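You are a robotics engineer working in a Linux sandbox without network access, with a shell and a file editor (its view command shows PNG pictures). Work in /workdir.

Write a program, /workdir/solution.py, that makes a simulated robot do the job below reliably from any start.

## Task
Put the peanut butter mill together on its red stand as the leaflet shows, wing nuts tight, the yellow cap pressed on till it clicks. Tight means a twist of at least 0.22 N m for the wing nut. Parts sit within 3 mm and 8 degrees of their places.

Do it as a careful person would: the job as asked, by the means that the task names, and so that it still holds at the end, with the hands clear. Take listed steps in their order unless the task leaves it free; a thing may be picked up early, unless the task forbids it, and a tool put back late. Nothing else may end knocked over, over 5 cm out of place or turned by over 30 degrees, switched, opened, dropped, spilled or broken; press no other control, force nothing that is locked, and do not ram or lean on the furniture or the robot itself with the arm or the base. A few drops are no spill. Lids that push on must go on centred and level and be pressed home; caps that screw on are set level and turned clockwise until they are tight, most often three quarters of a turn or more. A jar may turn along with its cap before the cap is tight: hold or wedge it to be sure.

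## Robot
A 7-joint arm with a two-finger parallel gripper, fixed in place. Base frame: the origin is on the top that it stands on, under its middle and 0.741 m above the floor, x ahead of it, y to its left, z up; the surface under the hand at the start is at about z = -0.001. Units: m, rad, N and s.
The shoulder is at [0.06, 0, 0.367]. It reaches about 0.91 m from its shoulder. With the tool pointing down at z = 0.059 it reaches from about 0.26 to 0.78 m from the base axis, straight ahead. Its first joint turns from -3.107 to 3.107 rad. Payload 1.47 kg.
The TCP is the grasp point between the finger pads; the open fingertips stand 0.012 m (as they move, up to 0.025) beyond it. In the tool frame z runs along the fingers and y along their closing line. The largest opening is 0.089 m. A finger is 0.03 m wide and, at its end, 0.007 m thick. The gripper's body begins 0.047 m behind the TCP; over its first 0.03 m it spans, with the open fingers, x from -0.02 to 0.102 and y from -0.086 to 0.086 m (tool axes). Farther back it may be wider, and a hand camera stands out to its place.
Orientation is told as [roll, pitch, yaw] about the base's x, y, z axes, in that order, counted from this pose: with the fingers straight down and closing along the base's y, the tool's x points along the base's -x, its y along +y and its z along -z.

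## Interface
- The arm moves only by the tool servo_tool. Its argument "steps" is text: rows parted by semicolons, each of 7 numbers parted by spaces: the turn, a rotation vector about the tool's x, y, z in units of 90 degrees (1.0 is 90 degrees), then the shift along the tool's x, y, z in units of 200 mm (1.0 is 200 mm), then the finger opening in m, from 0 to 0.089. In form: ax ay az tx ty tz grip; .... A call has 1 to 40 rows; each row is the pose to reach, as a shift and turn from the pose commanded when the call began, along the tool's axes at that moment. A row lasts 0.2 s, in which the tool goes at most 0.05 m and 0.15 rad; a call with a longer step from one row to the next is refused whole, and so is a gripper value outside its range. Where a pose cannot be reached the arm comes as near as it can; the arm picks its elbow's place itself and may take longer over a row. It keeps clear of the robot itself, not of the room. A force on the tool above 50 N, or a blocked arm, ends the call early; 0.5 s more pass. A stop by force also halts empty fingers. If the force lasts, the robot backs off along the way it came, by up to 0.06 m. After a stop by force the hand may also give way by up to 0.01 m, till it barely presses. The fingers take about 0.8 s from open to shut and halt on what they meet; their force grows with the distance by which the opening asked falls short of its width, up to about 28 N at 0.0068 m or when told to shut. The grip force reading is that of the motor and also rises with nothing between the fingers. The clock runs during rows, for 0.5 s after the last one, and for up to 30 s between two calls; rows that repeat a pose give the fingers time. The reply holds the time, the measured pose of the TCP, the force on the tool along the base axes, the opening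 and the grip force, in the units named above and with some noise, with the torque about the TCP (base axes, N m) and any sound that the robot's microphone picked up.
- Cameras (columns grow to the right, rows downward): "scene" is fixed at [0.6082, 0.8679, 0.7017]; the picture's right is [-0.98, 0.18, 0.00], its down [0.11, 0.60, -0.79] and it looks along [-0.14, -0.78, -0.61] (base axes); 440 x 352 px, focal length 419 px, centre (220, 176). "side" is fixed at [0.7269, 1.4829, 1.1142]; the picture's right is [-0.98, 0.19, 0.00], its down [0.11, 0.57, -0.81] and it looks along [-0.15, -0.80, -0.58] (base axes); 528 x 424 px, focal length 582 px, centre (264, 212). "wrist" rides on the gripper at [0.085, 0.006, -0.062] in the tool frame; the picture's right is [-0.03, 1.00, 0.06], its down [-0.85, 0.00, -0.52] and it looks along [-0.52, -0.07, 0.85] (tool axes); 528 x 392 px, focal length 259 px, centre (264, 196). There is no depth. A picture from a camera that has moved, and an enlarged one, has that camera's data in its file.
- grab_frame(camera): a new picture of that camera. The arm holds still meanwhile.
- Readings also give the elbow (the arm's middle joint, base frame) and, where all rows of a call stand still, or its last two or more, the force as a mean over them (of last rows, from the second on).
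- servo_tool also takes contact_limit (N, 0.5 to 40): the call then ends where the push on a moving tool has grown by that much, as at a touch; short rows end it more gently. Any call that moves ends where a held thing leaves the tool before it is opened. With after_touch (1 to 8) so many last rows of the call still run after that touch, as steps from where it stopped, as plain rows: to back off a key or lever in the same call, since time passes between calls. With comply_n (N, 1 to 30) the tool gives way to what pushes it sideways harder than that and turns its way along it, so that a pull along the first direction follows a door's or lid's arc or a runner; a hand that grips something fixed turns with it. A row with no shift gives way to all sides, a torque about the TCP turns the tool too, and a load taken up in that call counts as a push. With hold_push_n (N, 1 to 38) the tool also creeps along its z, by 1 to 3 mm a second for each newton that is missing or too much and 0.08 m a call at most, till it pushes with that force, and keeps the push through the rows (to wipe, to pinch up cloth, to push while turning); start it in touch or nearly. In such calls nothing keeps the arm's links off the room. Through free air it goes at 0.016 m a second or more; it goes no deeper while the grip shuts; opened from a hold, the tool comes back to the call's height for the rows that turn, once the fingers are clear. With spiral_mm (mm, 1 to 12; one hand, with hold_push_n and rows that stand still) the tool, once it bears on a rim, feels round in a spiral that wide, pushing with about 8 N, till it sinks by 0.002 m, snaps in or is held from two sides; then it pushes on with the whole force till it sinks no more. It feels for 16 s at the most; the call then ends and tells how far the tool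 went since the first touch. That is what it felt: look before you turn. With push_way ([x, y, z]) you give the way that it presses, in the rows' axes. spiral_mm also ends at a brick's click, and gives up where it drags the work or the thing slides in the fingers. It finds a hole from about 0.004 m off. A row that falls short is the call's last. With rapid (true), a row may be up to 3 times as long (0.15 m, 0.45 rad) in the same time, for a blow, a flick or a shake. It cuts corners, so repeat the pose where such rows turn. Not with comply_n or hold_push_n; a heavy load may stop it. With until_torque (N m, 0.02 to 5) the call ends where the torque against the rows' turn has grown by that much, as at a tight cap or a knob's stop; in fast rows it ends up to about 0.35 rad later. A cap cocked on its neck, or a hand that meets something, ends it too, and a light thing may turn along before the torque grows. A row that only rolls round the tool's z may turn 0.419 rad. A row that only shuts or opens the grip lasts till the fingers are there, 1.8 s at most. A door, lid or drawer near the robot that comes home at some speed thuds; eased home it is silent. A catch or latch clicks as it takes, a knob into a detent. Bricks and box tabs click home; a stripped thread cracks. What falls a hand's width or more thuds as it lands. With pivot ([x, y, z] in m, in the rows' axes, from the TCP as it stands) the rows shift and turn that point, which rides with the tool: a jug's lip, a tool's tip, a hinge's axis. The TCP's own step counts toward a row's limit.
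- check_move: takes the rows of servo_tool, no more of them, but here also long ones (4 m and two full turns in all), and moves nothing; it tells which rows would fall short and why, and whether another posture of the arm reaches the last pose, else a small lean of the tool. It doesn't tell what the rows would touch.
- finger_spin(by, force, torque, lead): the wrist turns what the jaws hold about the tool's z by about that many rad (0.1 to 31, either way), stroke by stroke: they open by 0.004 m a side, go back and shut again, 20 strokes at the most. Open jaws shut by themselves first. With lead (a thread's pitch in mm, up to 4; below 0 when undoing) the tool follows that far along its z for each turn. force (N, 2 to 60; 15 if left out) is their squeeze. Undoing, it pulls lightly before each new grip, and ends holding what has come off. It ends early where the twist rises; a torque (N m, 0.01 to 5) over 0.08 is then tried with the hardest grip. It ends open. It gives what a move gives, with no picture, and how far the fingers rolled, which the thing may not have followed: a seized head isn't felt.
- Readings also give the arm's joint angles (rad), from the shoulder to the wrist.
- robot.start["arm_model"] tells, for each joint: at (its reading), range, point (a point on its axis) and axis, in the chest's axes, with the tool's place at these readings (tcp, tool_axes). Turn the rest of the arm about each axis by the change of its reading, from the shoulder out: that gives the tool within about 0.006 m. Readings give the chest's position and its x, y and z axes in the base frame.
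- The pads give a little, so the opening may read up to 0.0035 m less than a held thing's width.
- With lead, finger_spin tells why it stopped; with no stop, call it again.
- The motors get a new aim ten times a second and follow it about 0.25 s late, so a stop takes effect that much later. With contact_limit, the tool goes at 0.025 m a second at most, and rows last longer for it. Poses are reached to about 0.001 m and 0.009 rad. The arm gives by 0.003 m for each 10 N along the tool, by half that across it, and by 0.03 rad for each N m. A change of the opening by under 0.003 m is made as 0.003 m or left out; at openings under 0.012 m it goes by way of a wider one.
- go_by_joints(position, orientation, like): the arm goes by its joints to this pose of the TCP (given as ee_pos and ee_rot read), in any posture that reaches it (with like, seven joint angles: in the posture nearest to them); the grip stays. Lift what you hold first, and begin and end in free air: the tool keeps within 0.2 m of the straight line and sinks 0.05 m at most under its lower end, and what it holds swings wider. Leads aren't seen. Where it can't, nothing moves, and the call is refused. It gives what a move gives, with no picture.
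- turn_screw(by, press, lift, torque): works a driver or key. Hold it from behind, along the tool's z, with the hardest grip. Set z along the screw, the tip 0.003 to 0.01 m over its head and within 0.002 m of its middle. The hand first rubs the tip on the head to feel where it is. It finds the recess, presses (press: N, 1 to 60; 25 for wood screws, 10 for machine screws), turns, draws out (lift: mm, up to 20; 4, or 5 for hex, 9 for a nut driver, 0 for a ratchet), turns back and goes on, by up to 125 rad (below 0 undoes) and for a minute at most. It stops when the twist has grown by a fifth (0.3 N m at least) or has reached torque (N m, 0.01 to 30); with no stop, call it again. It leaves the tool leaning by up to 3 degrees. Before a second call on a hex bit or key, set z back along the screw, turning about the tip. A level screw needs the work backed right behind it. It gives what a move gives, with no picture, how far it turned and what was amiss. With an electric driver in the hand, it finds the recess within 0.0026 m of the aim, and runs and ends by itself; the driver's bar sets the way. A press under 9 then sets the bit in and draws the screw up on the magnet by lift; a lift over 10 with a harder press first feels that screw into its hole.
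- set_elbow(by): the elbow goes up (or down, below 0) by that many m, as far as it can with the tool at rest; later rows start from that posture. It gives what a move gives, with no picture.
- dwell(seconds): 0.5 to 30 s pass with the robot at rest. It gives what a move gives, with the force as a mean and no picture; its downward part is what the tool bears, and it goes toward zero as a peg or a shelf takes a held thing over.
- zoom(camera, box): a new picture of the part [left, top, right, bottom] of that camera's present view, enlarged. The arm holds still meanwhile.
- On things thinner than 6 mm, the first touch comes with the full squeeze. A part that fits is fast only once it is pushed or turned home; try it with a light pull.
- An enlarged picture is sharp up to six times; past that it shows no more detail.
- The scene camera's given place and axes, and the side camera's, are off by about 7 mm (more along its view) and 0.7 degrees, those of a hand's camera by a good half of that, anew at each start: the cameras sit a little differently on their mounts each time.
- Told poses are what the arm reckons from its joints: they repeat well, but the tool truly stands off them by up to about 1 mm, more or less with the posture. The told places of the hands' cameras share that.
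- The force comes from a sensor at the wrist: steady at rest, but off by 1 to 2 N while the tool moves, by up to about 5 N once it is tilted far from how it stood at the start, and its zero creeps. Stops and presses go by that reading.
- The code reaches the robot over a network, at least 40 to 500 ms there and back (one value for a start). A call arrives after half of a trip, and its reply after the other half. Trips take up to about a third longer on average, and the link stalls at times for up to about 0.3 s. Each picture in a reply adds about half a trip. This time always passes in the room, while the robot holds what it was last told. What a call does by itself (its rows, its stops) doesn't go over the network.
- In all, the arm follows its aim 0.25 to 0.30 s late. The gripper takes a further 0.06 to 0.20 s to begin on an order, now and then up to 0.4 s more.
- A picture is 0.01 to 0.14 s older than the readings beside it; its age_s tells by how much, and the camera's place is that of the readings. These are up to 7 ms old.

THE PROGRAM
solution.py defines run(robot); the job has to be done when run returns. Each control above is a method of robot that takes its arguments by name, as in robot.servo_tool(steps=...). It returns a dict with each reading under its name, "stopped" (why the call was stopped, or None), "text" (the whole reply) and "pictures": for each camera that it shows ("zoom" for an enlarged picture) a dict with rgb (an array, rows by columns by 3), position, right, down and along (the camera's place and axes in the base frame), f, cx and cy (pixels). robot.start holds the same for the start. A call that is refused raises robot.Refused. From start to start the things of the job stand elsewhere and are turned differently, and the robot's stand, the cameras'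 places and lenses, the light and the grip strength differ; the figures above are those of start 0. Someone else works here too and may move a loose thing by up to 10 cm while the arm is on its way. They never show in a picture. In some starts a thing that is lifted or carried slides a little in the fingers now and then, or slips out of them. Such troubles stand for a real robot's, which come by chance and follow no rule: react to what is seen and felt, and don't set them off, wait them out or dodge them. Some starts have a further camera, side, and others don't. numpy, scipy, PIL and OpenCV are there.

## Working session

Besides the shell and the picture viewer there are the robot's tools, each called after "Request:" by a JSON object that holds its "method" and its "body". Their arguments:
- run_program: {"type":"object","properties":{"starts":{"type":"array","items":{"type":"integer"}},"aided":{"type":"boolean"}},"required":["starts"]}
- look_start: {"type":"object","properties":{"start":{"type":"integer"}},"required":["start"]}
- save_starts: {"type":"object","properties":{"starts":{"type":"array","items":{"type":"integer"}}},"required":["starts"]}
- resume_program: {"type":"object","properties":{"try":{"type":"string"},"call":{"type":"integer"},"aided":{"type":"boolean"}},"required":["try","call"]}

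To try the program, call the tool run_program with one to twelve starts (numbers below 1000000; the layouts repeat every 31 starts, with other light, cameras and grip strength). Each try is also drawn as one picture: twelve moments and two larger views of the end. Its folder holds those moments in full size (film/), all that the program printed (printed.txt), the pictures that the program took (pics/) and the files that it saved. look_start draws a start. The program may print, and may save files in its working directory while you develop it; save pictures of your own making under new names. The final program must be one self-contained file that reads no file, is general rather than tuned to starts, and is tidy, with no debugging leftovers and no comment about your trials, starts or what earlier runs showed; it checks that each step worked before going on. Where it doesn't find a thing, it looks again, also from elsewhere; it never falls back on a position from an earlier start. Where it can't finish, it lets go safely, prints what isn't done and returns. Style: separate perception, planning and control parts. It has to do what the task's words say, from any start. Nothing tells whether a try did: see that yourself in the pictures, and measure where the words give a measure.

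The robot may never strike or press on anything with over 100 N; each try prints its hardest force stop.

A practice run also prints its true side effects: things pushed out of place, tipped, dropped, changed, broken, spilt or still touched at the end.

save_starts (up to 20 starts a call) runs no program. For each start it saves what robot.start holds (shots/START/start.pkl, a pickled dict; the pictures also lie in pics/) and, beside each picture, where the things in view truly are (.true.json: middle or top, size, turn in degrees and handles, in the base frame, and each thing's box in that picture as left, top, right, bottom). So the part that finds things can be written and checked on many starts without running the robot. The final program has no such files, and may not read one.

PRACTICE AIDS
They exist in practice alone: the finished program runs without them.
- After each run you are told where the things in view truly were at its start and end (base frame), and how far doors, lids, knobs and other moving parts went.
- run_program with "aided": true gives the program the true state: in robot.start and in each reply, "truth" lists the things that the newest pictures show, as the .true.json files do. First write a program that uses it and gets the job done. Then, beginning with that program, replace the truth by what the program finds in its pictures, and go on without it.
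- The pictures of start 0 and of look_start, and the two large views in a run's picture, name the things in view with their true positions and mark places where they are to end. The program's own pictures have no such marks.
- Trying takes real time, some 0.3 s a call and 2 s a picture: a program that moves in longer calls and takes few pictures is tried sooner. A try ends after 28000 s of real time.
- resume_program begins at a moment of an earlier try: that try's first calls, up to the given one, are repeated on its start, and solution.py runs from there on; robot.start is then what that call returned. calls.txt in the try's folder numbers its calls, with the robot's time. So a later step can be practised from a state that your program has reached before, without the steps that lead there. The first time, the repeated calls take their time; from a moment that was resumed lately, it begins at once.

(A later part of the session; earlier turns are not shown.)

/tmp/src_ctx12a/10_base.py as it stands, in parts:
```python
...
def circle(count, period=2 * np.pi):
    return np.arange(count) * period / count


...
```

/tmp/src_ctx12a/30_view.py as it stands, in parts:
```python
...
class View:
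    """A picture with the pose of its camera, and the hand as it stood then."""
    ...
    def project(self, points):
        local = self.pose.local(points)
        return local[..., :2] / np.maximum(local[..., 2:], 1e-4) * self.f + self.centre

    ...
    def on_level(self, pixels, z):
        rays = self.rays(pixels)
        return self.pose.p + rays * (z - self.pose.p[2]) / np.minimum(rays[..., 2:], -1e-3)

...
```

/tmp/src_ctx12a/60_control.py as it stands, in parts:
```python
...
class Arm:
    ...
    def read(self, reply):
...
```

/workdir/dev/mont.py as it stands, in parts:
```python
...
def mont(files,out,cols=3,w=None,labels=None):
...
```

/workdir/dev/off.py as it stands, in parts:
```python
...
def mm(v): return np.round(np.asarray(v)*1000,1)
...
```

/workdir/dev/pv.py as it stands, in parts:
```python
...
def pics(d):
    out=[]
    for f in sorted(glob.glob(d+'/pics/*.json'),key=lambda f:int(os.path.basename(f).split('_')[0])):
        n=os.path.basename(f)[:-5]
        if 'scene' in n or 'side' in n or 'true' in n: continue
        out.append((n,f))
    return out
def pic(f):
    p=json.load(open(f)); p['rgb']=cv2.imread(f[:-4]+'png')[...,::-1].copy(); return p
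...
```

View /tmp/springs.png

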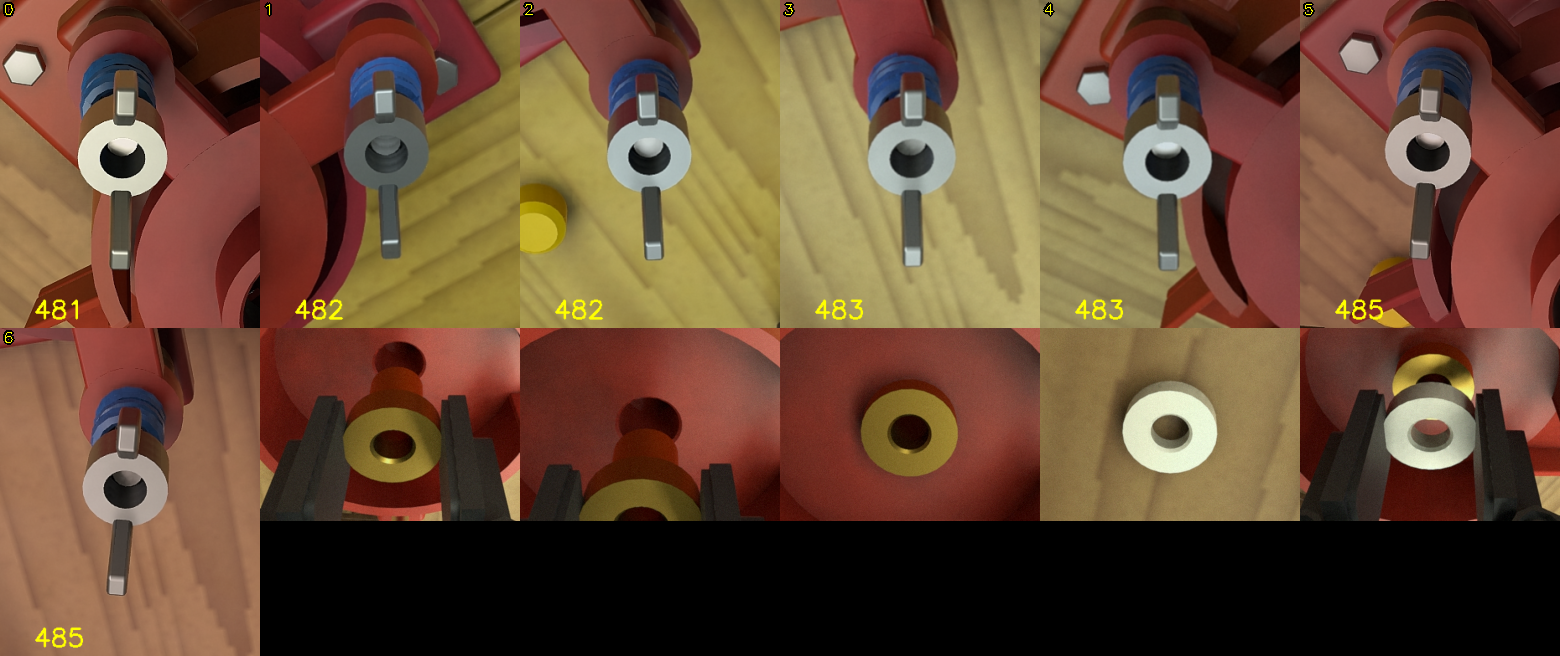

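Request:
{"method": "run_program", "body": {"starts": [486,487,488,489,490,491]}}

```text
start 486: the program ran to its end; ended at 1104 s after 546 calls; force stops 0; side effects: none; picture: runs/059_start486/film.png
truly, at the start (base frame, m): brass bush middle [0.358, 0.274, 0.011], turned -124.0 degrees; white thrust ring middle [0.614, -0.071, 0.0], turned 173.0 degrees; mill spindle middle [0.519, 0.222, 0.078], turned -149.0 degrees; toothed grinding plate middle [0.381, -0.042, 0.006], turned -176.0 degrees; feed worm middle [0.662, 0.282, 0.028], turned -123.0 degrees; red upper plate middle [0.353, 0.129, 0.008], turned 126.0 degrees; black spacer middle [0.316, -0.035, 0.005], turned 18.0 degrees; blue spring middle [0.285, 0.113, 0.004], turned 90.0 degrees; black spacer middle [0.382, -0.193, 0.005], turned -27.0 degrees; blue spring middle [0.445, -0.143, 0.004], turned 26.0 degrees; steel hopper middle [0.772, 0.369, 0.024], turned -103.0 degrees; mill crank middle [0.457, -0.221, 0.025], turned 46.0 degrees; wing nut middle [0.574, 0.332, 0.004], turned 118.0 degrees; wing nut middle [0.826, 0.141, 0.004], turned 0.0 degrees; yellow end cap middle [0.258, -0.229, 0.004], turned 37.0 degrees; spindle block middle [0.519, 0.222, 0.016], turned -114.0 degrees
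truly, at the end (base frame, m): brass bush middle [0.508, 0.059, 0.053], turned -152.0 degrees; white thrust ring middle [0.508, 0.059, 0.072], turned 141.0 degrees; mill spindle middle [0.508, 0.059, 0.118], turned -136.0 degrees; toothed grinding plate middle [0.508, 0.059, 0.091], turned -76.0 degrees; feed worm middle [0.508, 0.059, 0.132], turned -136.0 degrees; red upper plate middle [0.508, 0.059, 0.103], turned -136.0 degrees; black spacer middle [0.458, 0.011, 0.082], turned 91.0 degrees; steel hopper middle [0.509, 0.059, 0.133], turned -145.0 degrees; mill crank middle [0.471, 0.023, 0.19], turned -136.0 degrees; wing nut middle [0.558, 0.106, 0.125], turned -125.0 degrees; wing nut middle [0.458, 0.011, 0.125], turned 127.0 degrees; yellow end cap middle [0.508, 0.059, 0.193], turned 95.0 degrees; spindle block middle [0.519, 0.222, 0.016], turned -114.0 degrees
Setback: the brass bush is not between the fingers.
Setback: the brass bush is not where it was.
The mill is put together.

start 487: the program ran to its end; ended at 1117 s after 518 calls; force stops 0; side effects: none; picture: runs/059_start487/film.png
truly, at the start (base frame, m): brass bush middle [0.414, 0.195, 0.011], turned 132.0 degrees; white thrust ring middle [0.691, 0.126, 0.0], turned 58.0 degrees; mill spindle middle [0.713, 0.344, 0.079], turned 158.0 degrees; toothed grinding plate middle [0.642, 0.478, 0.006], turned 164.0 degrees; feed worm middle [0.847, 0.289, 0.028], turned 40.0 degrees; red upper plate middle [0.309, 0.242, 0.009], turned -131.0 degrees; black spacer middle [0.498, 0.345, 0.005], turned -48.0 degrees; blue spring middle [0.566, 0.299, 0.004], turned -16.0 degrees; black spacer middle [0.507, -0.029, 0.005], turned -84.0 degrees; blue spring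 middle [0.283, -0.134, 0.004], turned -138.0 degrees; steel hopper middle [0.833, 0.193, 0.025], turned -35.0 degrees; mill crank middle [0.663, 0.007, 0.025], turned 49.0 degrees; wing nut middle [0.441, -0.124, 0.005], turned 40.0 degrees; wing nut middle [0.349, -0.105, 0.005], turned 40.0 degrees; yellow end cap middle [0.639, 0.275, 0.004], turned 119.0 degrees
truly, at the end (base frame, m): brass bush middle [0.532, 0.138, 0.054], turned 115.0 degrees; white thrust ring middle [0.532, 0.138, 0.073], turned 42.0 degrees; mill spindle middle [0.532, 0.138, 0.119], turned 163.0 degrees; toothed grinding plate middle [0.532, 0.139, 0.092], turned 103.0 degrees; feed worm middle [0.532, 0.138, 0.134], turned 42.0 degrees; red upper plate middle [0.532, 0.139, 0.104], turned -137.0 degrees; black spacer middle [0.48, 0.091, 0.083], turned 146.0 degrees; blue spring middle [0.48, 0.091, 0.108], turned -34.0 degrees; black spacer middle [0.582, 0.186, 0.083], turned -56.0 degrees; blue spring middle [0.582, 0.186, 0.108], turned -69.0 degrees; steel hopper middle [0.532, 0.138, 0.134], turned -61.0 degrees; mill crank middle [0.494, 0.104, 0.192], turned -137.0 degrees; wing nut middle [0.481, 0.091, 0.126], turned -148.0 degrees; wing nut middle [0.582, 0.186, 0.126], turned 62.0 degrees; yellow end cap middle [0.532, 0.138, 0.195], turned 102.0 degrees
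The mill is put together.

start 488: the program ran to its end; ended at 1141 s after 510 calls; force stops 0; side effects: none; picture: runs/059_start488/film.png
truly, at the start (base frame, m): brass bush middle [0.221, 0.654, 0.011], turned -109.0 degrees; white thrust ring middle [0.429, 0.426, 0.0], turned 107.0 degrees; mill spindle middle [0.251, 0.464, 0.077], turned 155.0 degrees; toothed grinding plate middle [0.134, 0.269, 0.006], turned -97.0 degrees; feed worm middle [0.415, 0.299, 0.028], turned 58.0 degrees; red upper plate middle [0.333, 0.089, 0.009], turned -95.0 degrees; black spacer middle [0.179, 0.167, 0.005], turned -23.0 degrees; blue spring middle [0.461, 0.512, 0.004], turned -111.0 degrees; black spacer middle [0.482, 0.235, 0.005], turned -27.0 degrees; blue spring middle [0.335, 0.545, 0.004], turned 7.0 degrees; steel hopper middle [0.53, 0.605, 0.024], turned 14.0 degrees; mill crank middle [0.451, -0.007, 0.025], turned 92.0 degrees; wing nut middle [0.418, 0.238, 0.004], turned 124.0 degrees; wing nut middle [0.191, 0.336, 0.004], turned -60.0 degrees; yellow end cap middle [0.176, 0.117, 0.004], turned 133.0 degrees; spindle block middle [0.251, 0.464, 0.016], turned -98.0 degrees
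truly, at the end (base frame, m): brass bush middle [0.307, 0.311, 0.053], turned -126.0 degrees; white thrust ring middle [0.306, 0.312, 0.071], turned 44.0 degrees; mill spindle middle [0.306, 0.311, 0.117], turned 148.0 degrees; toothed grinding plate middle [0.306, 0.312, 0.09], turned 28.0 degrees; feed worm middle [0.306, 0.311, 0.131], turned 88.0 degrees; red upper plate middle [0.307, 0.311, 0.102], turned -92.0 degrees; black spacer middle [0.308, 0.38, 0.081], turned 80.0 degrees; blue spring middle [0.308, 0.379, 0.106], turned -99.0 degrees; black spacer middle [0.305, 0.242, 0.081], turned -134.0 degrees; blue spring middle [0.305, 0.243, 0.106], turned -9.0 degrees; steel hopper middle [0.307, 0.311, 0.132], turned 13.0 degrees; mill crank middle [0.304, 0.26, 0.188], turned -92.0 degrees; wing nut middle [0.304, 0.242, 0.124], turned 45.0 degrees; wing nut middle [0.308, 0.379, 0.124], turned -89.0 degrees; yellow end cap middle [0.306, 0.31, 0.191], turned 41.0 degrees; spindle block middle [0.251, 0.464, 0.016], turned -98.0 degrees
The mill is put together.

start 489: the program ran to its end; ended at 2294 s after 1780 calls; force stops 0; side effects: pm nut on the floor; picture: runs/059_start489/film.png
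truly, at the start (base frame, m): brass bush middle [0.308, 0.175, 0.009], turned -38.0 degrees; white thrust ring middle [0.672, 0.182, -0.001], turned 77.0 degrees; mill spindle middle [0.558, 0.204, 0.075], turned 76.0 degrees; toothed grinding plate middle [0.665, 0.401, 0.005], turned 167.0 degrees; feed worm middle [0.424, 0.282, 0.026], turned 140.0 degrees; red upper plate middle [0.337, -0.05, 0.007], turned -154.0 degrees; black spacer middle [0.733, 0.196, 0.003], turned 19.0 degrees; blue spring middle [0.461, 0.344, 0.002], turned 5.0 degrees; black spacer middle [0.261, 0.113, 0.003], turned -28.0 degrees; blue spring middle [0.267, -0.166, 0.002], turned -88.0 degrees; steel hopper middle [0.826, 0.253, 0.023], turned -74.0 degrees; mill crank middle [0.362, -0.222, 0.023], turned -105.0 degrees; wing nut middle [0.342, 0.238, 0.003], turned 35.0 degrees; wing nut middle [0.535, 0.011, 0.003], turned -36.0 degrees; yellow end cap middle [0.276, -0.202, 0.002], turned 48.0 degrees; spindle block middle [0.558, 0.204, 0.014], turned -83.0 degrees
truly, at the end (base frame, m): 
Setback: the upper plate slipped out of the fingers.
Setback: the upper plate is not between the fingers.
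Setback: the upper plate is not where it was.
Setback: the wing nut is not to be seen.
Setback: the wing nut is not to be seen.
Setback: the wing nut is not where it was.
Setback: the wing nut is not where it was.
Setback: the wing nut is not to be seen.
Setback: there is no way to take the wing nut.
Setback: the wing nut is not to be seen.
Setback: the wing nut is not to be seen.
Setback: there is no way to take the wing nut.
Setback: the wing nut is not to be seen.
Setback: the wing nut is not to be seen.
Setback: the wing nut is not to be seen.
Setback: the wing nut is not to be seen.
Setback: there is no way to take the wing nut.
Setback: there is no way to take the wing nut.
Not done: wing nut, hopper, crank, yellow cap

start 490: the program ran to its end; ended at 1023 s after 496 calls; force stops 0; side effects: none; picture: runs/059_start490/film.png
truly, at the start (base frame, m): brass bush middle [0.12, -0.219, 0.011], turned 4.0 degrees; white thrust ring middle [0.186, -0.478, 0.0], turned -164.0 degrees; mill spindle middle [0.233, -0.292, 0.075], turned -99.0 degrees; toothed grinding plate middle [0.339, -0.487, 0.006], turned 62.0 degrees; feed worm middle [0.343, -0.275, 0.027], turned 28.0 degrees; red upper plate middle [0.651, -0.058, 0.008], turned -83.0 degrees; black spacer middle [0.308, -0.156, 0.005], turned -157.0 degrees; blue spring middle [0.546, -0.341, 0.004], turned 171.0 degrees; black spacer middle [0.309, -0.376, 0.005], turned -112.0 degrees; blue spring middle [0.667, -0.315, 0.004], turned -99.0 degrees; steel hopper middle [0.345, -0.089, 0.024], turned -69.0 degrees; mill crank middle [0.512, -0.057, 0.024], turned 79.0 degrees; wing nut middle [0.794, -0.111, 0.004], turned 139.0 degrees; wing nut middle [0.386, -0.375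, 0.004], turned 138.0 degrees; yellow end cap middle [0.717, -0.228, 0.004], turned -24.0 degrees; spindle block middle [0.233, -0.292, 0.015], turned 15.0 degrees
truly, at the end (base frame, m): brass bush middle [0.492, -0.198, 0.052], turned -98.0 degrees; white thrust ring middle [0.492, -0.198, 0.07], turned -102.0 degrees; mill spindle middle [0.493, -0.197, 0.114], turned -56.0 degrees; toothed grinding plate middle [0.492, -0.197, 0.088], turned 4.0 degrees; feed worm middle [0.493, -0.197, 0.128], turned 63.0 degrees; red upper plate middle [0.493, -0.198, 0.099], turned -176.0 degrees; black spacer middle [0.426, -0.202, 0.079], turned -169.0 degrees; blue spring middle [0.56, -0.194, 0.103], turned 175.0 degrees; black spacer middle [0.56, -0.194, 0.079], turned -64.0 degrees; blue spring middle [0.426, -0.202, 0.103], turned -96.0 degrees; steel hopper middle [0.492, -0.198, 0.128], turned -19.0 degrees; mill crank middle [0.543, -0.194, 0.183], turned 4.0 degrees; wing nut middle [0.56, -0.194, 0.121], turned 81.0 degrees; wing nut middle [0.426, -0.201, 0.121], turned -170.0 degrees; yellow end cap middle [0.494, -0.197, 0.187], turned 56.0 degrees
The mill is put together.

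start 491: the program ran to its end; ended at 1093 s after 580 calls; force stops 0; side effects: none; picture: runs/059_start491/film.png
truly, at the start (base frame, m): brass bush middle [0.676, 0.154, 0.015], turned 115.0 degrees; white thrust ring middle [0.625, 0.152, 0.004], turned -98.0 degrees; mill spindle middle [0.69, 0.385, 0.083], turned -113.0 degrees; toothed grinding plate middle [0.614, 0.523, 0.01], turned 128.0 degrees; feed worm middle [0.397, 0.418, 0.032], turned -78.0 degrees; red upper plate middle [0.377, -0.035, 0.012], turned 63.0 degrees; black spacer middle [0.451, 0.274, 0.009], turned 20.0 degrees; blue spring middle [0.643, 0.318, 0.008], turned 134.0 degrees; black spacer middle [0.305, 0.169, 0.009], turned 18.0 degrees; blue spring middle [0.286, 0.128, 0.008], turned -40.0 degrees; steel hopper middle [0.548, 0.058, 0.029], turned 95.0 degrees; mill crank middle [0.391, 0.217, 0.029], turned 59.0 degrees; wing nut middle [0.273, 0.346, 0.008], turned -52.0 degrees; wing nut middle [0.493, 0.35, 0.008], turned 112.0 degrees; yellow end cap middle [0.377, 0.297, 0.008], turned 131.0 degrees
truly, at the end (base frame, m): brass bush middle [0.484, 0.186, 0.058], turned 131.0 degrees; white thrust ring middle [0.484, 0.186, 0.077], turned -38.0 degrees; mill spindle middle [0.484, 0.186, 0.124], turned -134.0 degrees; toothed grinding plate middle [0.484, 0.186, 0.096], turned 106.0 degrees; feed worm middle [0.484, 0.186, 0.138], turned -134.0 degrees; red upper plate middle [0.484, 0.186, 0.108], turned -134.0 degrees; black spacer middle [0.434, 0.135, 0.087], turned 171.0 degrees; blue spring middle [0.533, 0.236, 0.113], turned 136.0 degrees; black spacer middle [0.533, 0.236, 0.087], turned 17.0 degrees; steel hopper middle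 [0.484, 0.186, 0.139], turned 67.0 degrees; mill crank middle [0.448, 0.149, 0.197], turned -134.0 degrees; wing nut middle [0.533, 0.236, 0.131], turned -164.0 degrees; wing nut middle [0.434, 0.135, 0.131], turned 98.0 degrees; yellow end cap middle [0.484, 0.186, 0.2], turned 147.0 degrees
Setback: the arm did not get through.
Setback: the wing nut is not between the fingers.
Setback: the wing nut is not where it was.
The mill is put together.
```

```bash
cd /workdir && ls runs/059_start489/film | tr '\n' ' '; awk '{print $4}' runs/059_start489/calls.txt | uniq -c | awk '{n+=$1; if(n>170&&n<440) printf "%s:%s%d ", n, substr($2,1,2), $1}'; echo; sed -n '180,200p' runs/059_start489/calls.txt | tr '\n' ';'; python - <<'EOF'
exec(open('/workdir/dev/pv.py').read())
mont([cv2.imread(f)[:,70:570] for f in sorted(glob.glob('runs/059_start489/film/*'))[:6]],'/tmp/f489.png',3,560)
P=pics('runs/059_start489'); print([n[:5] for n,f in P[68:160]])
EOF
```

```text
00_0s.png 01_68s.png 02_105s.png 03_179s.png 04_277s.png 05_496s.png 06_692s.png 07_1026s.png 08_1276s.png 09_1616s.png 10_1954s.png 11_2294s.png 171:se1 173:zo2 177:se4 178:zo1 179:se1 182:go3 183:zo1 187:se4 192:go5 193:se1 194:go1 195:gr1 199:zo4 200:go1 201:gr1 205:zo4 206:go1 207:gr1 211:zo4 212:go1 215:zo3 216:go1 219:zo3 220:go1 223:zo3 224:se1 225:go1 226:zo1 232:se6 233:zo1 234:se1 235:go1 236:gr1 240:zo4 241:go1 242:gr1 246:zo4 247:go1 248:gr1 252:zo4 253:go1 256:zo3 257:go1 260:zo3 261:go1 264:zo3 265:se1 266:go1 267:zo1 271:se4 273:go2 274:se1 276:zo2 281:se5 282:zo1 283:se1 284:go1 285:zo1 289:se4 291:go2 292:se1 294:zo2 298:se4 299:zo1 300:se1 301:go1 302:zo1 306:se4 308:go2 309:se1 311:zo2 315:se4 316:zo1 317:se1 319:go2 320:zo1 324:se4 327:go3 328:se1 330:zo2 335:se5 336:zo1 337:se1 338:go1 339:zo1 405:se66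 406:go1 407:gr1 411:zo4 412:go1 413:gr1 417:zo4 418:go1 419:gr1 423:zo4 424:go1 427:zo3 428:go1 431:zo3 432:go1 435:zo3 436:go1 437:gr1 
180 277.4 s go_by_joints;181 280.5 s go_by_joints;182 281.9 s go_by_joints;183 282.0 s zoom;184 283.3 s servo_tool;185 285.1 s servo_tool;186 287.1 s servo_tool;187 288.8 s servo_tool;188 294.7 s go_by_joints;189 296.0 s go_by_joints;190 298.1 s go_by_joints;191 300.3 s go_by_joints;192 301.8 s go_by_joints;193 303.9 s servo_tool;194 305.2 s go_by_joints;195 305.3 s grab_frame;196 305.5 s zoom;197 305.6 s zoom;198 305.8 s zoom;199 306.0 s zoom;200 309.1 s go_by_joints;['201_z', '207_z', '213_z', '226_w', '227_z', '228_z', '229_z', '230_z', '232_w', '233_z', '234_z', '235_z', '236_z', '239_w', '240_z', '241_z', '242_z', '243_z', '245_z', '246_z', '247_z', '249_z', '250_z', '251_z', '253_z', '254_z', '255_z', '259_z', '266_z', '270_w', '271_z', '272_z', '273_z', '274_z', '276_w', '277_z', '278_z', '279_z', '280_z', '282_w', '283_z', '284_z', '285_z', '286_z', '288_z', '289_z', '290_z', '292_z', '293_z', '294_z', '296_z', '297_z', '298_z', '302_z', '310_z', '311_z', '318_z', '321_z', '330_z', '331_z', '336_z', '339_z', '348_z', '349_z', '354_z', '358_z', '368_z', '369_z', '376_z', '379_z', '452_w', '453_z', '454_z', '455_z', '456_z', '458_w', '459_z', '460_z', '461_z', '462_z', '464_w', '465_z', '466_z', '467_z', '468_z', '470_z', '471_z', '472_z', '474_z', '475_z', '476_z', '478_z']
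```

View /tmp/f489.png

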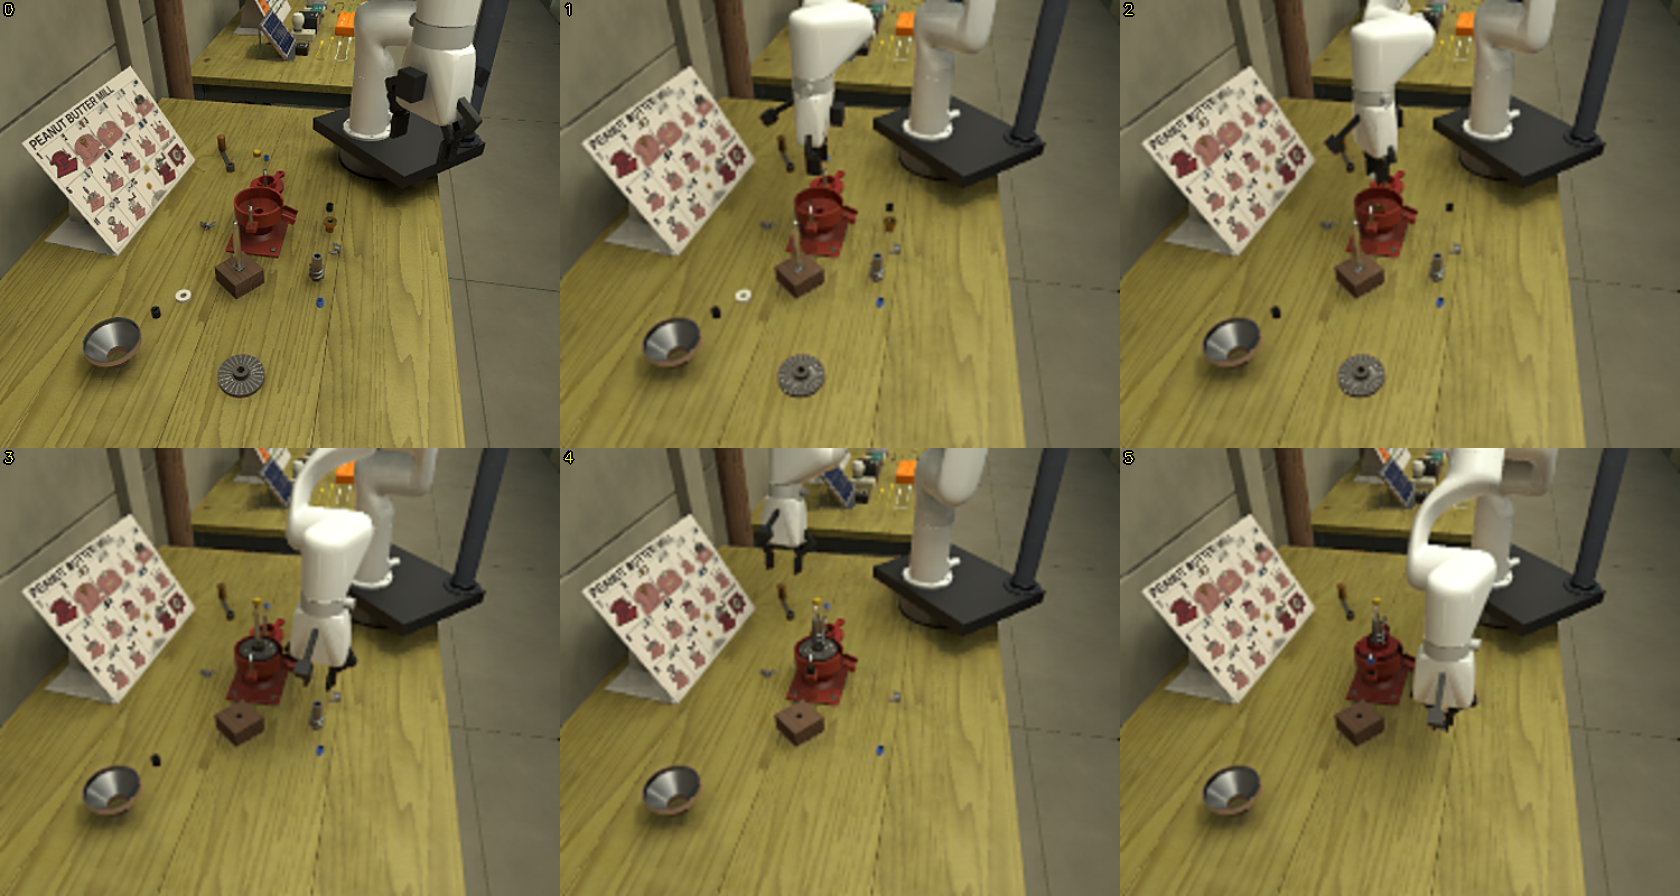

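```bash
cd /workdir && python - <<'EOF'
exec(open('/workdir/dev/pv.py').read())
d='runs/059_start489/pics/'; ims=[]
for n in '213_zoom','226_wrist','232_wrist','239_wrist','259_zoom','266_zoom':
    v=View(pic(d+n+'.json')); im=v.rgb[...,::-1].copy(); cv2.circle(im,tuple(v.project(np.array([.535,.011,.003])).astype(int).tolist()),12,(0,255,0),1); ims.append(im); print(n,mm(v.pose.p),mm(v.on_level(v.size/2,0)))
mont(ims,'/tmp/f489.png',3,528)
EOF
grep -n -A62 "^def plan_route" src/50_plan.py
```

```text
213_zoom [396.2  -2.7 181.8] [350.5 -34.1   0. ]
226_wrist [448.2  53.2 389.9] [440.5  59.5   0. ]
232_wrist [591.9 -48.3 390.1] [597.2 -40.4   0. ]
239_wrist [ 434.5 -123.   389.8] [ 442.5 -125.4    0. ]
259_zoom [505.6 -29.3 212. ] [489.6 -48.6   0. ]
266_zoom [505.3 -29.8 212.4] [490.  -49.2   0. ]
173:def plan_route(model, room, start, goal, opening, load, strays):
174-    """Postures that lead from start to goal in straight joint moves through free air, or None.
175-
176-    The load is a held body, placed in the tool frame; it is kept as steady as the way allows.
177-    Besides the usual detours, so many stray ones are drawn at random near either end.
178-    """
179-    def gap(joints):
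180-        tool, points, _ = model.forward(joints)
181-        gaps = [room.for_hand(tool, opening), room.for_arm(points),
182-                tool.apply(fingertip(opening) * Z)[2] - room.table_z]
183-        if load is not None:
184-            skin = tool.apply(load.skin[::5])
185-            gaps += [room.for_points(skin), skin[:, 2].min() - room.table_z]
186-        return min(gaps)
187-
188-    def detours(joints):
189-        tool = model.forward(joints)[0]
190-        inner = model.shoulder + 0.42 * towards(model.bearing(tool.p))
191-        places = [np.r_[(tool.p + inner)[:2] / 2, 0.33], np.r_[inner[:2], 0.47], tool.p + 0.1 * Z, tool.p + 0.22 * Z,
192-                  *(tool.p + 0.06 * Z + 0.06 * towards(circle(6)))]
193-        poses = [Pose(place, tool.R) for place in places]
194-        poses += [tool.shifted(np.random.normal(0.04 * Z, 0.05)).turned(Z * np.random.normal(0, 0.4))
195-                  for _ in range(strays)]
196-        options = [model.settle(pose, joints) for pose in poses]
197-        options.append(model.solve(Pose(places[1], leaning(model.bearing(tool.p), 0.4))))
198-        return [option for option in options if option is not None and gap(option) > 0.01]
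199-
200-    def length(a, b):
201-        return np.abs(b - a) @ [0.6, 0.6, 0.4, 0.5, 0.25, 0.3, 0.15]
202-
203-    @lru_cache(maxsize=None)
204-    def free_legs(a, b, tipping, margin):
205-        legs = even_legs(model, nodes[a], nodes[b], tipping) or ([nodes[b]] if tipping > 1 else [])
206-        postures = [p + share * (q - p) for p, q in zip([nodes[a], *legs], legs)
207-                    for share in spaced(length(p, q), 0.035, 2)]
208-        for k in np.argsort(np.arange(len(postures)) % 4):
209-            need = min(margin, 0.7 * gaps[a] + 0.002 * k, 0.7 * gaps[b] + 0.002 * (len(postures) - 1 - k))
210-            if gap(postures[k]) < need:
211-                return []
212-        return legs
213-
214-    nodes = np.array([start, goal, *detours(start), *detours(goal)])
215-    gaps = [gap(node) for node in nodes]
216-    for tipping, margin in ((0.12, 0.025), (0.12, 0.012), (0.3, 0.012), (3, 0.006)):
217-        costs = 0.2 + length(nodes[:, None], nodes)
218-        while (onward := dijkstra(costs, indices=1, return_predecessors=True)[1])[0] >= 0:
219-            node, route = 0, []
220-            while node != 1 and (legs := free_legs(node, onward[node], tipping if load else 3, margin)):
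221-                node, route = onward[node], route + legs
222-            if node == 1:
223-                return route
224-            costs[node, onward[node]] = costs[onward[node], node] = np.inf
225-    return None
226-
227-
```

View /tmp/f489.png

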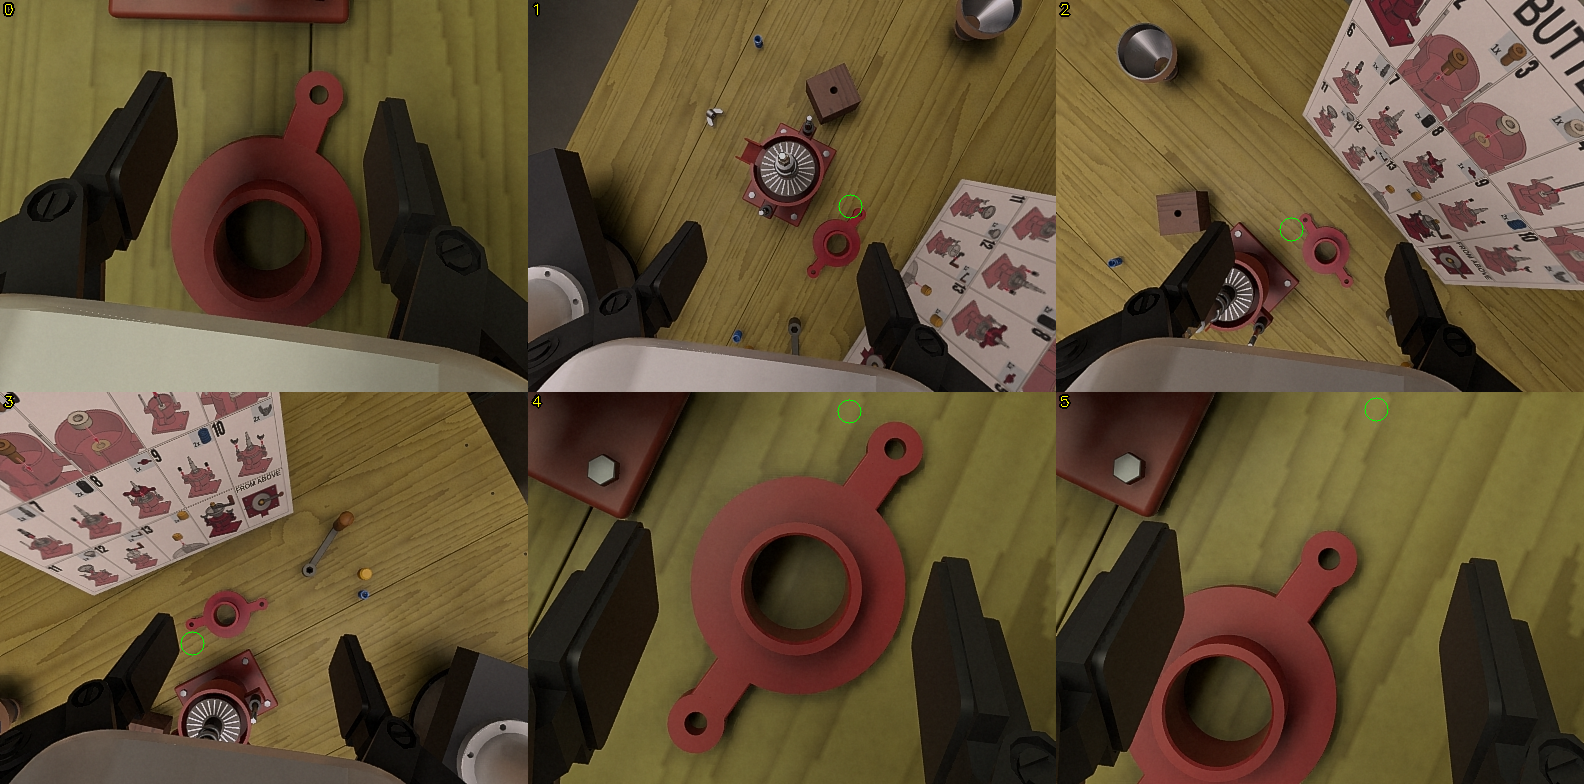

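Request:
{"method": "run_program", "body": {"starts": [492,493,494,495,496,497,498]}}

```text
start 492: the program ran to its end; ended at 494 s after 510 calls; force stops 0; side effects: none; picture: runs/060_start492/film.png
truly, at the start (base frame, m): brass bush middle [0.332, 0.142, 0.014], turned -140.0 degrees; white thrust ring middle [0.447, 0.322, 0.003], turned 41.0 degrees; mill spindle middle [0.652, 0.265, 0.078], turned 129.0 degrees; toothed grinding plate middle [0.86, 0.175, 0.009], turned -3.0 degrees; feed worm middle [0.565, 0.183, 0.03], turned 132.0 degrees; red upper plate middle [0.225, -0.043, 0.011], turned -135.0 degrees; black spacer middle [0.59, 0.384, 0.008], turned -32.0 degrees; blue spring middle [0.52, 0.234, 0.007], turned -96.0 degrees; black spacer middle [0.436, 0.283, 0.008], turned -85.0 degrees; blue spring middle [0.246, 0.222, 0.007], turned 35.0 degrees; steel hopper middle [0.596, -0.071, 0.027], turned -66.0 degrees; mill crank middle [0.396, -0.174, 0.027], turned 6.0 degrees; wing nut middle [0.295, 0.075, 0.007], turned 105.0 degrees; wing nut middle [0.678, -0.015, 0.007], turned 166.0 degrees; yellow end cap middle [0.304, 0.197, 0.007], turned 178.0 degrees
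truly, at the end (base frame, m): brass bush middle [0.475, 0.045, 0.055], turned -159.0 degrees; white thrust ring middle [0.475, 0.045, 0.073], turned -54.0 degrees; mill spindle middle [0.475, 0.045, 0.117], turned 100.0 degrees; toothed grinding plate middle [0.895, 0.236, 0.009], turned -4.0 degrees; feed worm middle [0.565, 0.183, 0.03], turned 132.0 degrees; red upper plate middle [0.225, -0.043, 0.011], turned -135.0 degrees; black spacer middle [0.59, 0.384, 0.008], turned -32.0 degrees; blue spring middle [0.52, 0.234, 0.007], turned -96.0 degrees; black spacer middle [0.436, 0.283, 0.008], turned -85.0 degrees; blue spring middle [0.246, 0.222, 0.007], turned 35.0 degrees; steel hopper middle [0.596, -0.071, 0.027], turned -66.0 degrees; mill crank middle [0.396, -0.174, 0.027], turned 6.0 degrees; wing nut middle [0.295, 0.075, 0.007], turned 105.0 degrees; wing nut middle [0.678, -0.015, 0.007], turned 166.0 degrees; yellow end cap middle [0.304, 0.197, 0.007], turned 178.0 degrees; spindle block middle [0.651, 0.265, 0.018], turned -152.0 degrees
Setback: the toothed plate is not between the fingers.
Setback: the toothed plate is not where it was.
Setback: there is no way to take the toothed plate.
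Setback: there is no way to take the toothed plate.
Setback: there is no way to take the toothed plate.
Setback: there is no way to take the toothed plate.
Setback: there is no way to take the toothed plate.
Setback: there is no way to take the toothed plate.
Setback: there is no way to take the toothed plate.
Setback: there is no way to take the toothed plate.
Setback: there is no way to take the toothed plate.
Setback: there is no way to take the toothed plate.
Setback: there is no way to take the toothed plate.
Setback: there is no way to take the toothed plate.
Setback: there is no way to take the toothed plate.
Not done: toothed plate, feed worm, black spacer, black spacer, upper plate, blue spring, blue spring, wing nut, wing nut, hopper, crank, yellow cap

start 493: the program ran to its end; ended at 1122 s after 618 calls; force stops 0; side effects: none; picture: runs/060_start493/film.png
truly, at the start (base frame, m): brass bush middle [0.387, 0.446, 0.014], turned -26.0 degrees; white thrust ring middle [0.413, -0.003, 0.003], turned -126.0 degrees; mill spindle middle [0.544, 0.408, 0.079], turned -67.0 degrees; toothed grinding plate middle [0.727, 0.385, 0.009], turned 138.0 degrees; feed worm middle [0.541, 0.142, 0.03], turned -90.0 degrees; red upper plate middle [0.34, -0.03, 0.011], turned -48.0 degrees; black spacer middle [0.488, 0.2, 0.007], turned -138.0 degrees; blue spring middle [0.253, 0.119, 0.007], turned 143.0 degrees; black spacer middle [0.179, 0.064, 0.007], turned 166.0 degrees; blue spring middle [0.313, 0.195, 0.007], turned -160.0 degrees; steel hopper middle [0.635, 0.258, 0.027], turned 161.0 degrees; mill crank middle [0.211, -0.177, 0.027], turned -23.0 degrees; wing nut middle [0.603, 0.105, 0.007], turned 32.0 degrees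; wing nut middle [0.512, 0.052, 0.007], turned -8.0 degrees; yellow end cap middle [0.619, 0.415, 0.007], turned 61.0 degrees; leaflet middle [0.751, -0.035, 0.127], turned -132.0 degrees
truly, at the end (base frame, m): brass bush middle [0.406, 0.128, 0.055], turned -71.0 degrees; white thrust ring middle [0.406, 0.128, 0.073], turned -137.0 degrees; mill spindle middle [0.406, 0.128, 0.118], turned -71.0 degrees; toothed grinding plate middle [0.407, 0.128, 0.091], turned 49.0 degrees; feed worm middle [0.407, 0.128, 0.132], turned -70.0 degrees; red upper plate middle [0.407, 0.129, 0.103], turned -131.0 degrees; black spacer middle [0.362, 0.077, 0.083], turned 86.0 degrees; blue spring middle [0.362, 0.077, 0.107], turned 147.0 degrees; black spacer middle [0.451, 0.179, 0.083], turned -37.0 degrees; blue spring middle [0.452, 0.179, 0.107], turned 99.0 degrees; steel hopper middle [0.407, 0.128, 0.132], turned 167.0 degrees; mill crank middle [0.374, 0.09, 0.188], turned -131.0 degrees; wing nut middle [0.451, 0.179, 0.125], turned -40.0 degrees; wing nut middle [0.363, 0.077, 0.125], turned -179.0 degrees; yellow end cap middle [0.406, 0.127, 0.191], turned 50.0 degrees
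Setback: the wing nut is not where it was.
The mill is put together.

start 494: the program ran to its end; ended at 1346 s after 625 calls; force stops 0; side effects: none; picture: runs/060_start494/film.png
truly, at the start (base frame, m): brass bush middle [0.647, 0.398, 0.014], turned -157.0 degrees; white thrust ring middle [0.538, 0.376, 0.002], turned 66.0 degrees; mill spindle middle [0.662, 0.269, 0.082], turned 175.0 degrees; toothed grinding plate middle [0.38, 0.217, 0.009], turned -29.0 degrees; feed worm middle [0.527, 0.044, 0.031], turned -119.0 degrees; red upper plate middle [0.393, -0.06, 0.011], turned -25.0 degrees; black spacer middle [0.421, -0.219, 0.007], turned 168.0 degrees; blue spring middle [0.209, -0.032, 0.006], turned -33.0 degrees; black spacer middle [0.331, -0.224, 0.007], turned 58.0 degrees; blue spring middle [0.277, 0.061, 0.006], turned -91.0 degrees; steel hopper middle [0.741, 0.155, 0.027], turned -117.0 degrees; mill crank middle [0.481, -0.035, 0.028], turned -39.0 degrees; wing nut middle [0.498, 0.306, 0.007], turned -148.0 degrees; wing nut middle [0.307, 0.285, 0.007], turned -122.0 degrees; yellow end cap middle [0.273, -0.023, 0.006], turned -93.0 degrees; leaflet middle [0.707, -0.14, 0.137], turned -135.0 degrees
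truly, at the end (base frame, m): brass bush middle [0.467, 0.111, 0.057], turned -171.0 degrees; white thrust ring middle [0.467, 0.11, 0.076], turned -9.0 degrees; mill spindle middle [0.466, 0.11, 0.123], turned 164.0 degrees; toothed grinding plate middle [0.467, 0.11, 0.095], turned -76.0 degrees; feed worm middle [0.466, 0.11, 0.137], turned -76.0 degrees; red upper plate middle [0.467, 0.11, 0.107], turned 45.0 degrees; black spacer middle [0.516, 0.161, 0.086], turned -118.0 degrees; blue spring middle [0.517, 0.161, 0.112], turned 76.0 degrees; black spacer middle [0.417, 0.06, 0.086], turned 135.0 degrees; steel hopper middle [0.467, 0.11, 0.138], turned -102.0 degrees; mill crank middle [0.429, 0.073, 0.196], turned -136.0 degrees; wing nut middle [0.417, 0.06, 0.13], turned 3.0 degrees; wing nut middle [0.516, 0.161, 0.13], turned -156.0 degrees; yellow end cap middle [0.466, 0.109, 0.2], turned 145.0 degrees
Setback: the blue spring is not between the fingers.
Setback: the blue spring is not where it was.
Setback: the fingers met something over the blue spring.
The mill is put together.

start 495: the program ran to its end; ended at 1157 s after 581 calls; force stops 0; side effects: none; picture: runs/060_start495/film.png
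truly, at the start (base frame, m): brass bush middle [0.258, 0.1, 0.007], turned -150.0 degrees; white thrust ring middle [0.574, 0.354, -0.004], turned -145.0 degrees; mill spindle middle [0.588, 0.232, 0.076], turned -106.0 degrees; toothed grinding plate middle [0.555, 0.081, 0.002], turned -34.0 degrees; feed worm middle [0.458, 0.294, 0.024], turned 44.0 degrees; red upper plate middle [0.23, -0.067, 0.004], turned -162.0 degrees; black spacer middle [0.28, 0.139, 0.001], turned -105.0 degrees; blue spring middle [0.311, -0.227, 0.0], turned 133.0 degrees; black spacer middle [0.175, -0.196, 0.001], turned 88.0 degrees; blue spring middle [0.468, -0.089, 0.0], turned -178.0 degrees; steel hopper middle [0.685, 0.114, 0.021], turned 53.0 degrees; mill crank middle [0.274, -0.257, 0.022], turned -41.0 degrees; wing nut middle [0.486, 0.14, 0.0], turned 31.0 degrees; wing nut middle [0.328, 0.175, 0.0], turned 140.0 degrees; yellow end cap middle [0.414, -0.141, 0.0], turned -165.0 degrees; leaflet middle [0.583, -0.31, 0.12], turned -135.0 degrees
truly, at the end (base frame, m): brass bush middle [0.416, 0.022, 0.051], turned -137.0 degrees; white thrust ring middle [0.416, 0.023, 0.07], turned 150.0 degrees; mill spindle middle [0.415, 0.023, 0.118], turned -140.0 degrees; toothed grinding plate middle [0.416, 0.023, 0.09], turned 100.0 degrees; feed worm middle [0.415, 0.022, 0.133], turned 40.0 degrees; red upper plate middle [0.416, 0.022, 0.102], turned 40.0 degrees; black spacer middle [0.361, -0.023, 0.081], turned -80.0 degrees; blue spring middle [0.36, -0.023, 0.106], turned 172.0 degrees; black spacer middle [0.47, 0.068, 0.081], turned 173.0 degrees; blue spring middle [0.47, 0.069, 0.106], turned -148.0 degrees; steel hopper middle [0.416, 0.023, 0.133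], turned 18.0 degrees; mill crank middle [0.374, -0.011, 0.192], turned -140.0 degrees; wing nut middle [0.361, -0.024, 0.125], turned 108.0 degrees; wing nut middle [0.47, 0.068, 0.125], turned 39.0 degrees; yellow end cap middle [0.414, 0.023, 0.196], turned 146.0 degrees
Setback: the wing nut is not between the fingers.
Setback: the wing nut is not where it was.
The mill is put together.

start 496: the program ran to its end; ended at 2658 s after 2177 calls; force stops 0; side effects: none; picture: runs/060_start496/film.png
truly, at the start (base frame, m): brass bush middle [0.414, 0.214, 0.015], turned -131.0 degrees; white thrust ring middle [0.542, -0.11, 0.003], turned -157.0 degrees; mill spindle middle [0.582, 0.249, 0.083], turned -179.0 degrees; toothed grinding plate middle [0.684, 0.03, 0.01], turned -133.0 degrees; feed worm middle [0.719, -0.057, 0.032], turned 64.0 degrees; red upper plate middle [0.346, -0.1, 0.012], turned -142.0 degrees; black spacer middle [0.376, 0.066, 0.008], turned -21.0 degrees; blue spring middle [0.209, 0.132, 0.007], turned -70.0 degrees; black spacer middle [0.293, 0.222, 0.008], turned 24.0 degrees; blue spring middle [0.248, -0.05, 0.007], turned -171.0 degrees; steel hopper middle [0.842, 0.166, 0.028], turned -73.0 degrees; mill crank middle [0.448, -0.192, 0.029], turned -68.0 degrees; wing nut middle [0.526, 0.332, 0.008], turned -48.0 degrees; wing nut middle [0.152, -0.044, 0.008], turned -130.0 degrees; yellow end cap middle [0.501, 0.406, 0.007], turned -36.0 degrees; leaflet middle [0.673, -0.272, 0.13], turned -141.0 degrees
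truly, at the end (base frame, m): brass bush middle [0.489, 0.037, 0.058], turned -151.0 degrees; white thrust ring middle [0.463, 0.019, 0.068], turned -172.0 degrees; mill spindle middle [0.488, 0.037, 0.118], turned -76.0 degrees; toothed grinding plate middle [0.488, 0.036, 0.09], turned -16.0 degrees; feed worm middle [0.487, 0.037, 0.133], turned 44.0 degrees; red upper plate middle [0.489, 0.037, 0.108], turned 40.0 degrees; black spacer middle [0.544, 0.082, 0.087], turned -132.0 degrees; black spacer middle [0.435, -0.007, 0.087], turned -147.0 degrees; blue spring middle [0.544, 0.083, 0.113], turned -179.0 degrees; steel hopper middle [0.489, 0.036, 0.14], turned -112.0 degrees; mill crank middle [0.447, 0.002, 0.196], turned -139.0 degrees; wing nut middle [0.544, 0.082, 0.131], turned 24.0 degrees; wing nut middle [0.435, -0.008, 0.131], turned -112.0 degrees; yellow end cap middle [0.506, 0.043, 0.143], turned -69.0 degrees; spindle block middle [0.581, 0.248, 0.019], turned -122.0 degrees
Setback: the spindle does not go down to its seat.
Setback: the spindle does not go down to its seat.
Setback: the spindle does not go down to its seat.
Setback: the spindle is not where it was.
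Setback: the spindle has tipped between the fingers.
Setback: the spindle has tipped between the fingers.
Setback: the spindle has tipped between the fingers.
Setback: the spindle does not go down to its seat.
Setback: the spindle does not go down to its seat.
Setback: the spindle has tipped between the fingers.
Setback: the spindle does not go down to its seat.
Setback: the spindle has tipped between the fingers.
Setback: the yellow cap is not seen in its seat.
Setback: the yellow cap is not to be seen.
Setback: the yellow cap is not where it was.
Setback: there is no way to take the yellow cap.
Setback: there is no way to take the yellow cap.
Setback: there is no way to take the yellow cap.
Setback: the yellow cap is not to be seen.
Setback: the yellow cap is not to be seen.
Setback: there is no way to take the yellow cap.
Setback: the yellow cap is not to be seen.
Setback: the yellow cap is not to be seen.
Setback: the yellow cap is not to be seen.
Setback: the yellow cap is not to be seen.
Setback: the yellow cap is not to be seen.
Setback: there is no way to take the yellow cap.
Not done: yellow cap

start 497: the program ran to its end; ended at 1150 s after 570 calls; force stops 0; side effects: none; picture: runs/060_start497/film.png
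truly, at the start (base frame, m): brass bush middle [0.391, 0.318, 0.009], turned -28.0 degrees; white thrust ring middle [0.443, 0.001, -0.002], turned -167.0 degrees; mill spindle middle [0.554, 0.267, 0.076], turned 148.0 degrees; toothed grinding plate middle [0.719, 0.381, 0.005], turned -5.0 degrees; feed worm middle [0.389, -0.076, 0.026], turned 20.0 degrees; red upper plate middle [0.225, -0.032, 0.007], turned -128.0 degrees; black spacer middle [0.259, -0.144, 0.003], turned -102.0 degrees; blue spring middle [0.149, 0.198, 0.002], turned 48.0 degrees; black spacer middle [0.468, 0.472, 0.003], turned 52.0 degrees; blue spring middle [0.225, 0.188, 0.002], turned 148.0 degrees; steel hopper middle [0.755, 0.239, 0.023], turned 41.0 degrees; mill crank middle [0.297, -0.23, 0.023], turned 128.0 degrees; wing nut middle [0.508, 0.416, 0.003], turned 115.0 degrees; wing nut middle [0.311, 0.208, 0.003], turned -132.0 degrees; yellow end cap middle [0.461, 0.246, 0.002], turned 130.0 degrees
truly, at the end (base frame, m): brass bush middle [0.376, 0.127, 0.051], turned -51.0 degrees; white thrust ring middle [0.376, 0.127, 0.07], turned -174.0 degrees; mill spindle middle [0.376, 0.127, 0.116], turned 156.0 degrees; toothed grinding plate middle [0.376, 0.126, 0.088], turned -24.0 degrees; feed worm middle [0.376, 0.126, 0.13], turned 36.0 degrees; red upper plate middle [0.376, 0.127, 0.101], turned -142.0 degrees; black spacer middle [0.321, 0.085, 0.08], turned -120.0 degrees; steel hopper middle [0.376, 0.127, 0.13], turned -71.0 degrees; mill crank middle [0.335, 0.097, 0.187], turned -144.0 degrees; wing nut middle [0.429, 0.169, 0.123], turned 130.0 degrees; wing nut middle [0.321, 0.085, 0.123], turned 54.0 degrees; yellow end cap middle [0.376, 0.126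, 0.19], turned 123.0 degrees; spindle block middle [0.554, 0.267, 0.014], turned -121.0 degrees
Setback: the blue spring slipped out of the fingers.
The mill is put together.

start 498: the program ran to its end; ended at 1132 s after 539 calls; force stops 0; side effects: none; picture: runs/060_start498/film.png
truly, at the start (base frame, m): brass bush middle [0.301, -0.166, 0.005], turned 13.0 degrees; white thrust ring middle [0.469, -0.397, -0.006], turned 30.0 degrees; mill spindle middle [0.552, -0.307, 0.072], turned -150.0 degrees; toothed grinding plate middle [0.741, -0.331, 0.0], turned -153.0 degrees; feed worm middle [0.643, -0.405, 0.022], turned -147.0 degrees; red upper plate middle [-0.043, -0.376, 0.003], turned 72.0 degrees; black spacer middle [0.587, -0.43, -0.001], turned 147.0 degrees; blue spring middle [0.403, -0.384, -0.002], turned 47.0 degrees; black spacer middle [0.487, -0.217, -0.001], turned -140.0 degrees; blue spring middle [0.177, -0.301, -0.002], turned -88.0 degrees; steel hopper middle [0.63, -0.104, 0.019], turned 175.0 degrees; mill crank middle [0.259, -0.46, 0.019], turned 177.0 degrees; wing nut middle [0.178, -0.386, -0.001], turned -158.0 degrees; wing nut middle [0.365, -0.08, -0.001], turned -65.0 degrees; yellow end cap middle [0.206, -0.124, -0.002], turned 156.0 degrees
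truly, at the end (base frame, m): brass bush middle [0.314, -0.318, 0.048], turned 1.0 degrees; white thrust ring middle [0.315, -0.318, 0.067], turned -4.0 degrees; mill spindle middle [0.315, -0.318, 0.113], turned -125.0 degrees; toothed grinding plate middle [0.315, -0.318, 0.085], turned 175.0 degrees; feed worm middle [0.314, -0.318, 0.127], turned 175.0 degrees; red upper plate middle [0.315, -0.318, 0.098], turned 176.0 degrees; black spacer middle [0.384, -0.323, 0.077], turned -174.0 degrees; blue spring middle [0.245, -0.312, 0.102], turned 16.0 degrees; black spacer middle [0.245, -0.313, 0.077], turned 79.0 degrees; blue spring middle [0.384, -0.324, 0.102], turned -92.0 degrees; steel hopper middle [0.314, -0.319, 0.128], turned -175.0 degrees; mill crank middle [0.263, -0.313, 0.186], turned 175.0 degrees; wing nut middle [0.245, -0.313, 0.12], turned 115.0 degrees; wing nut middle [0.384, -0.323, 0.12], turned -141.0 degrees; yellow end cap middle [0.314, -0.318, 0.189], turned 152.0 degrees; spindle block middle [0.552, -0.307, 0.01], turned -147.0 degrees
Setback: the wing nut is not seen in its seat.
The mill is put together.
```

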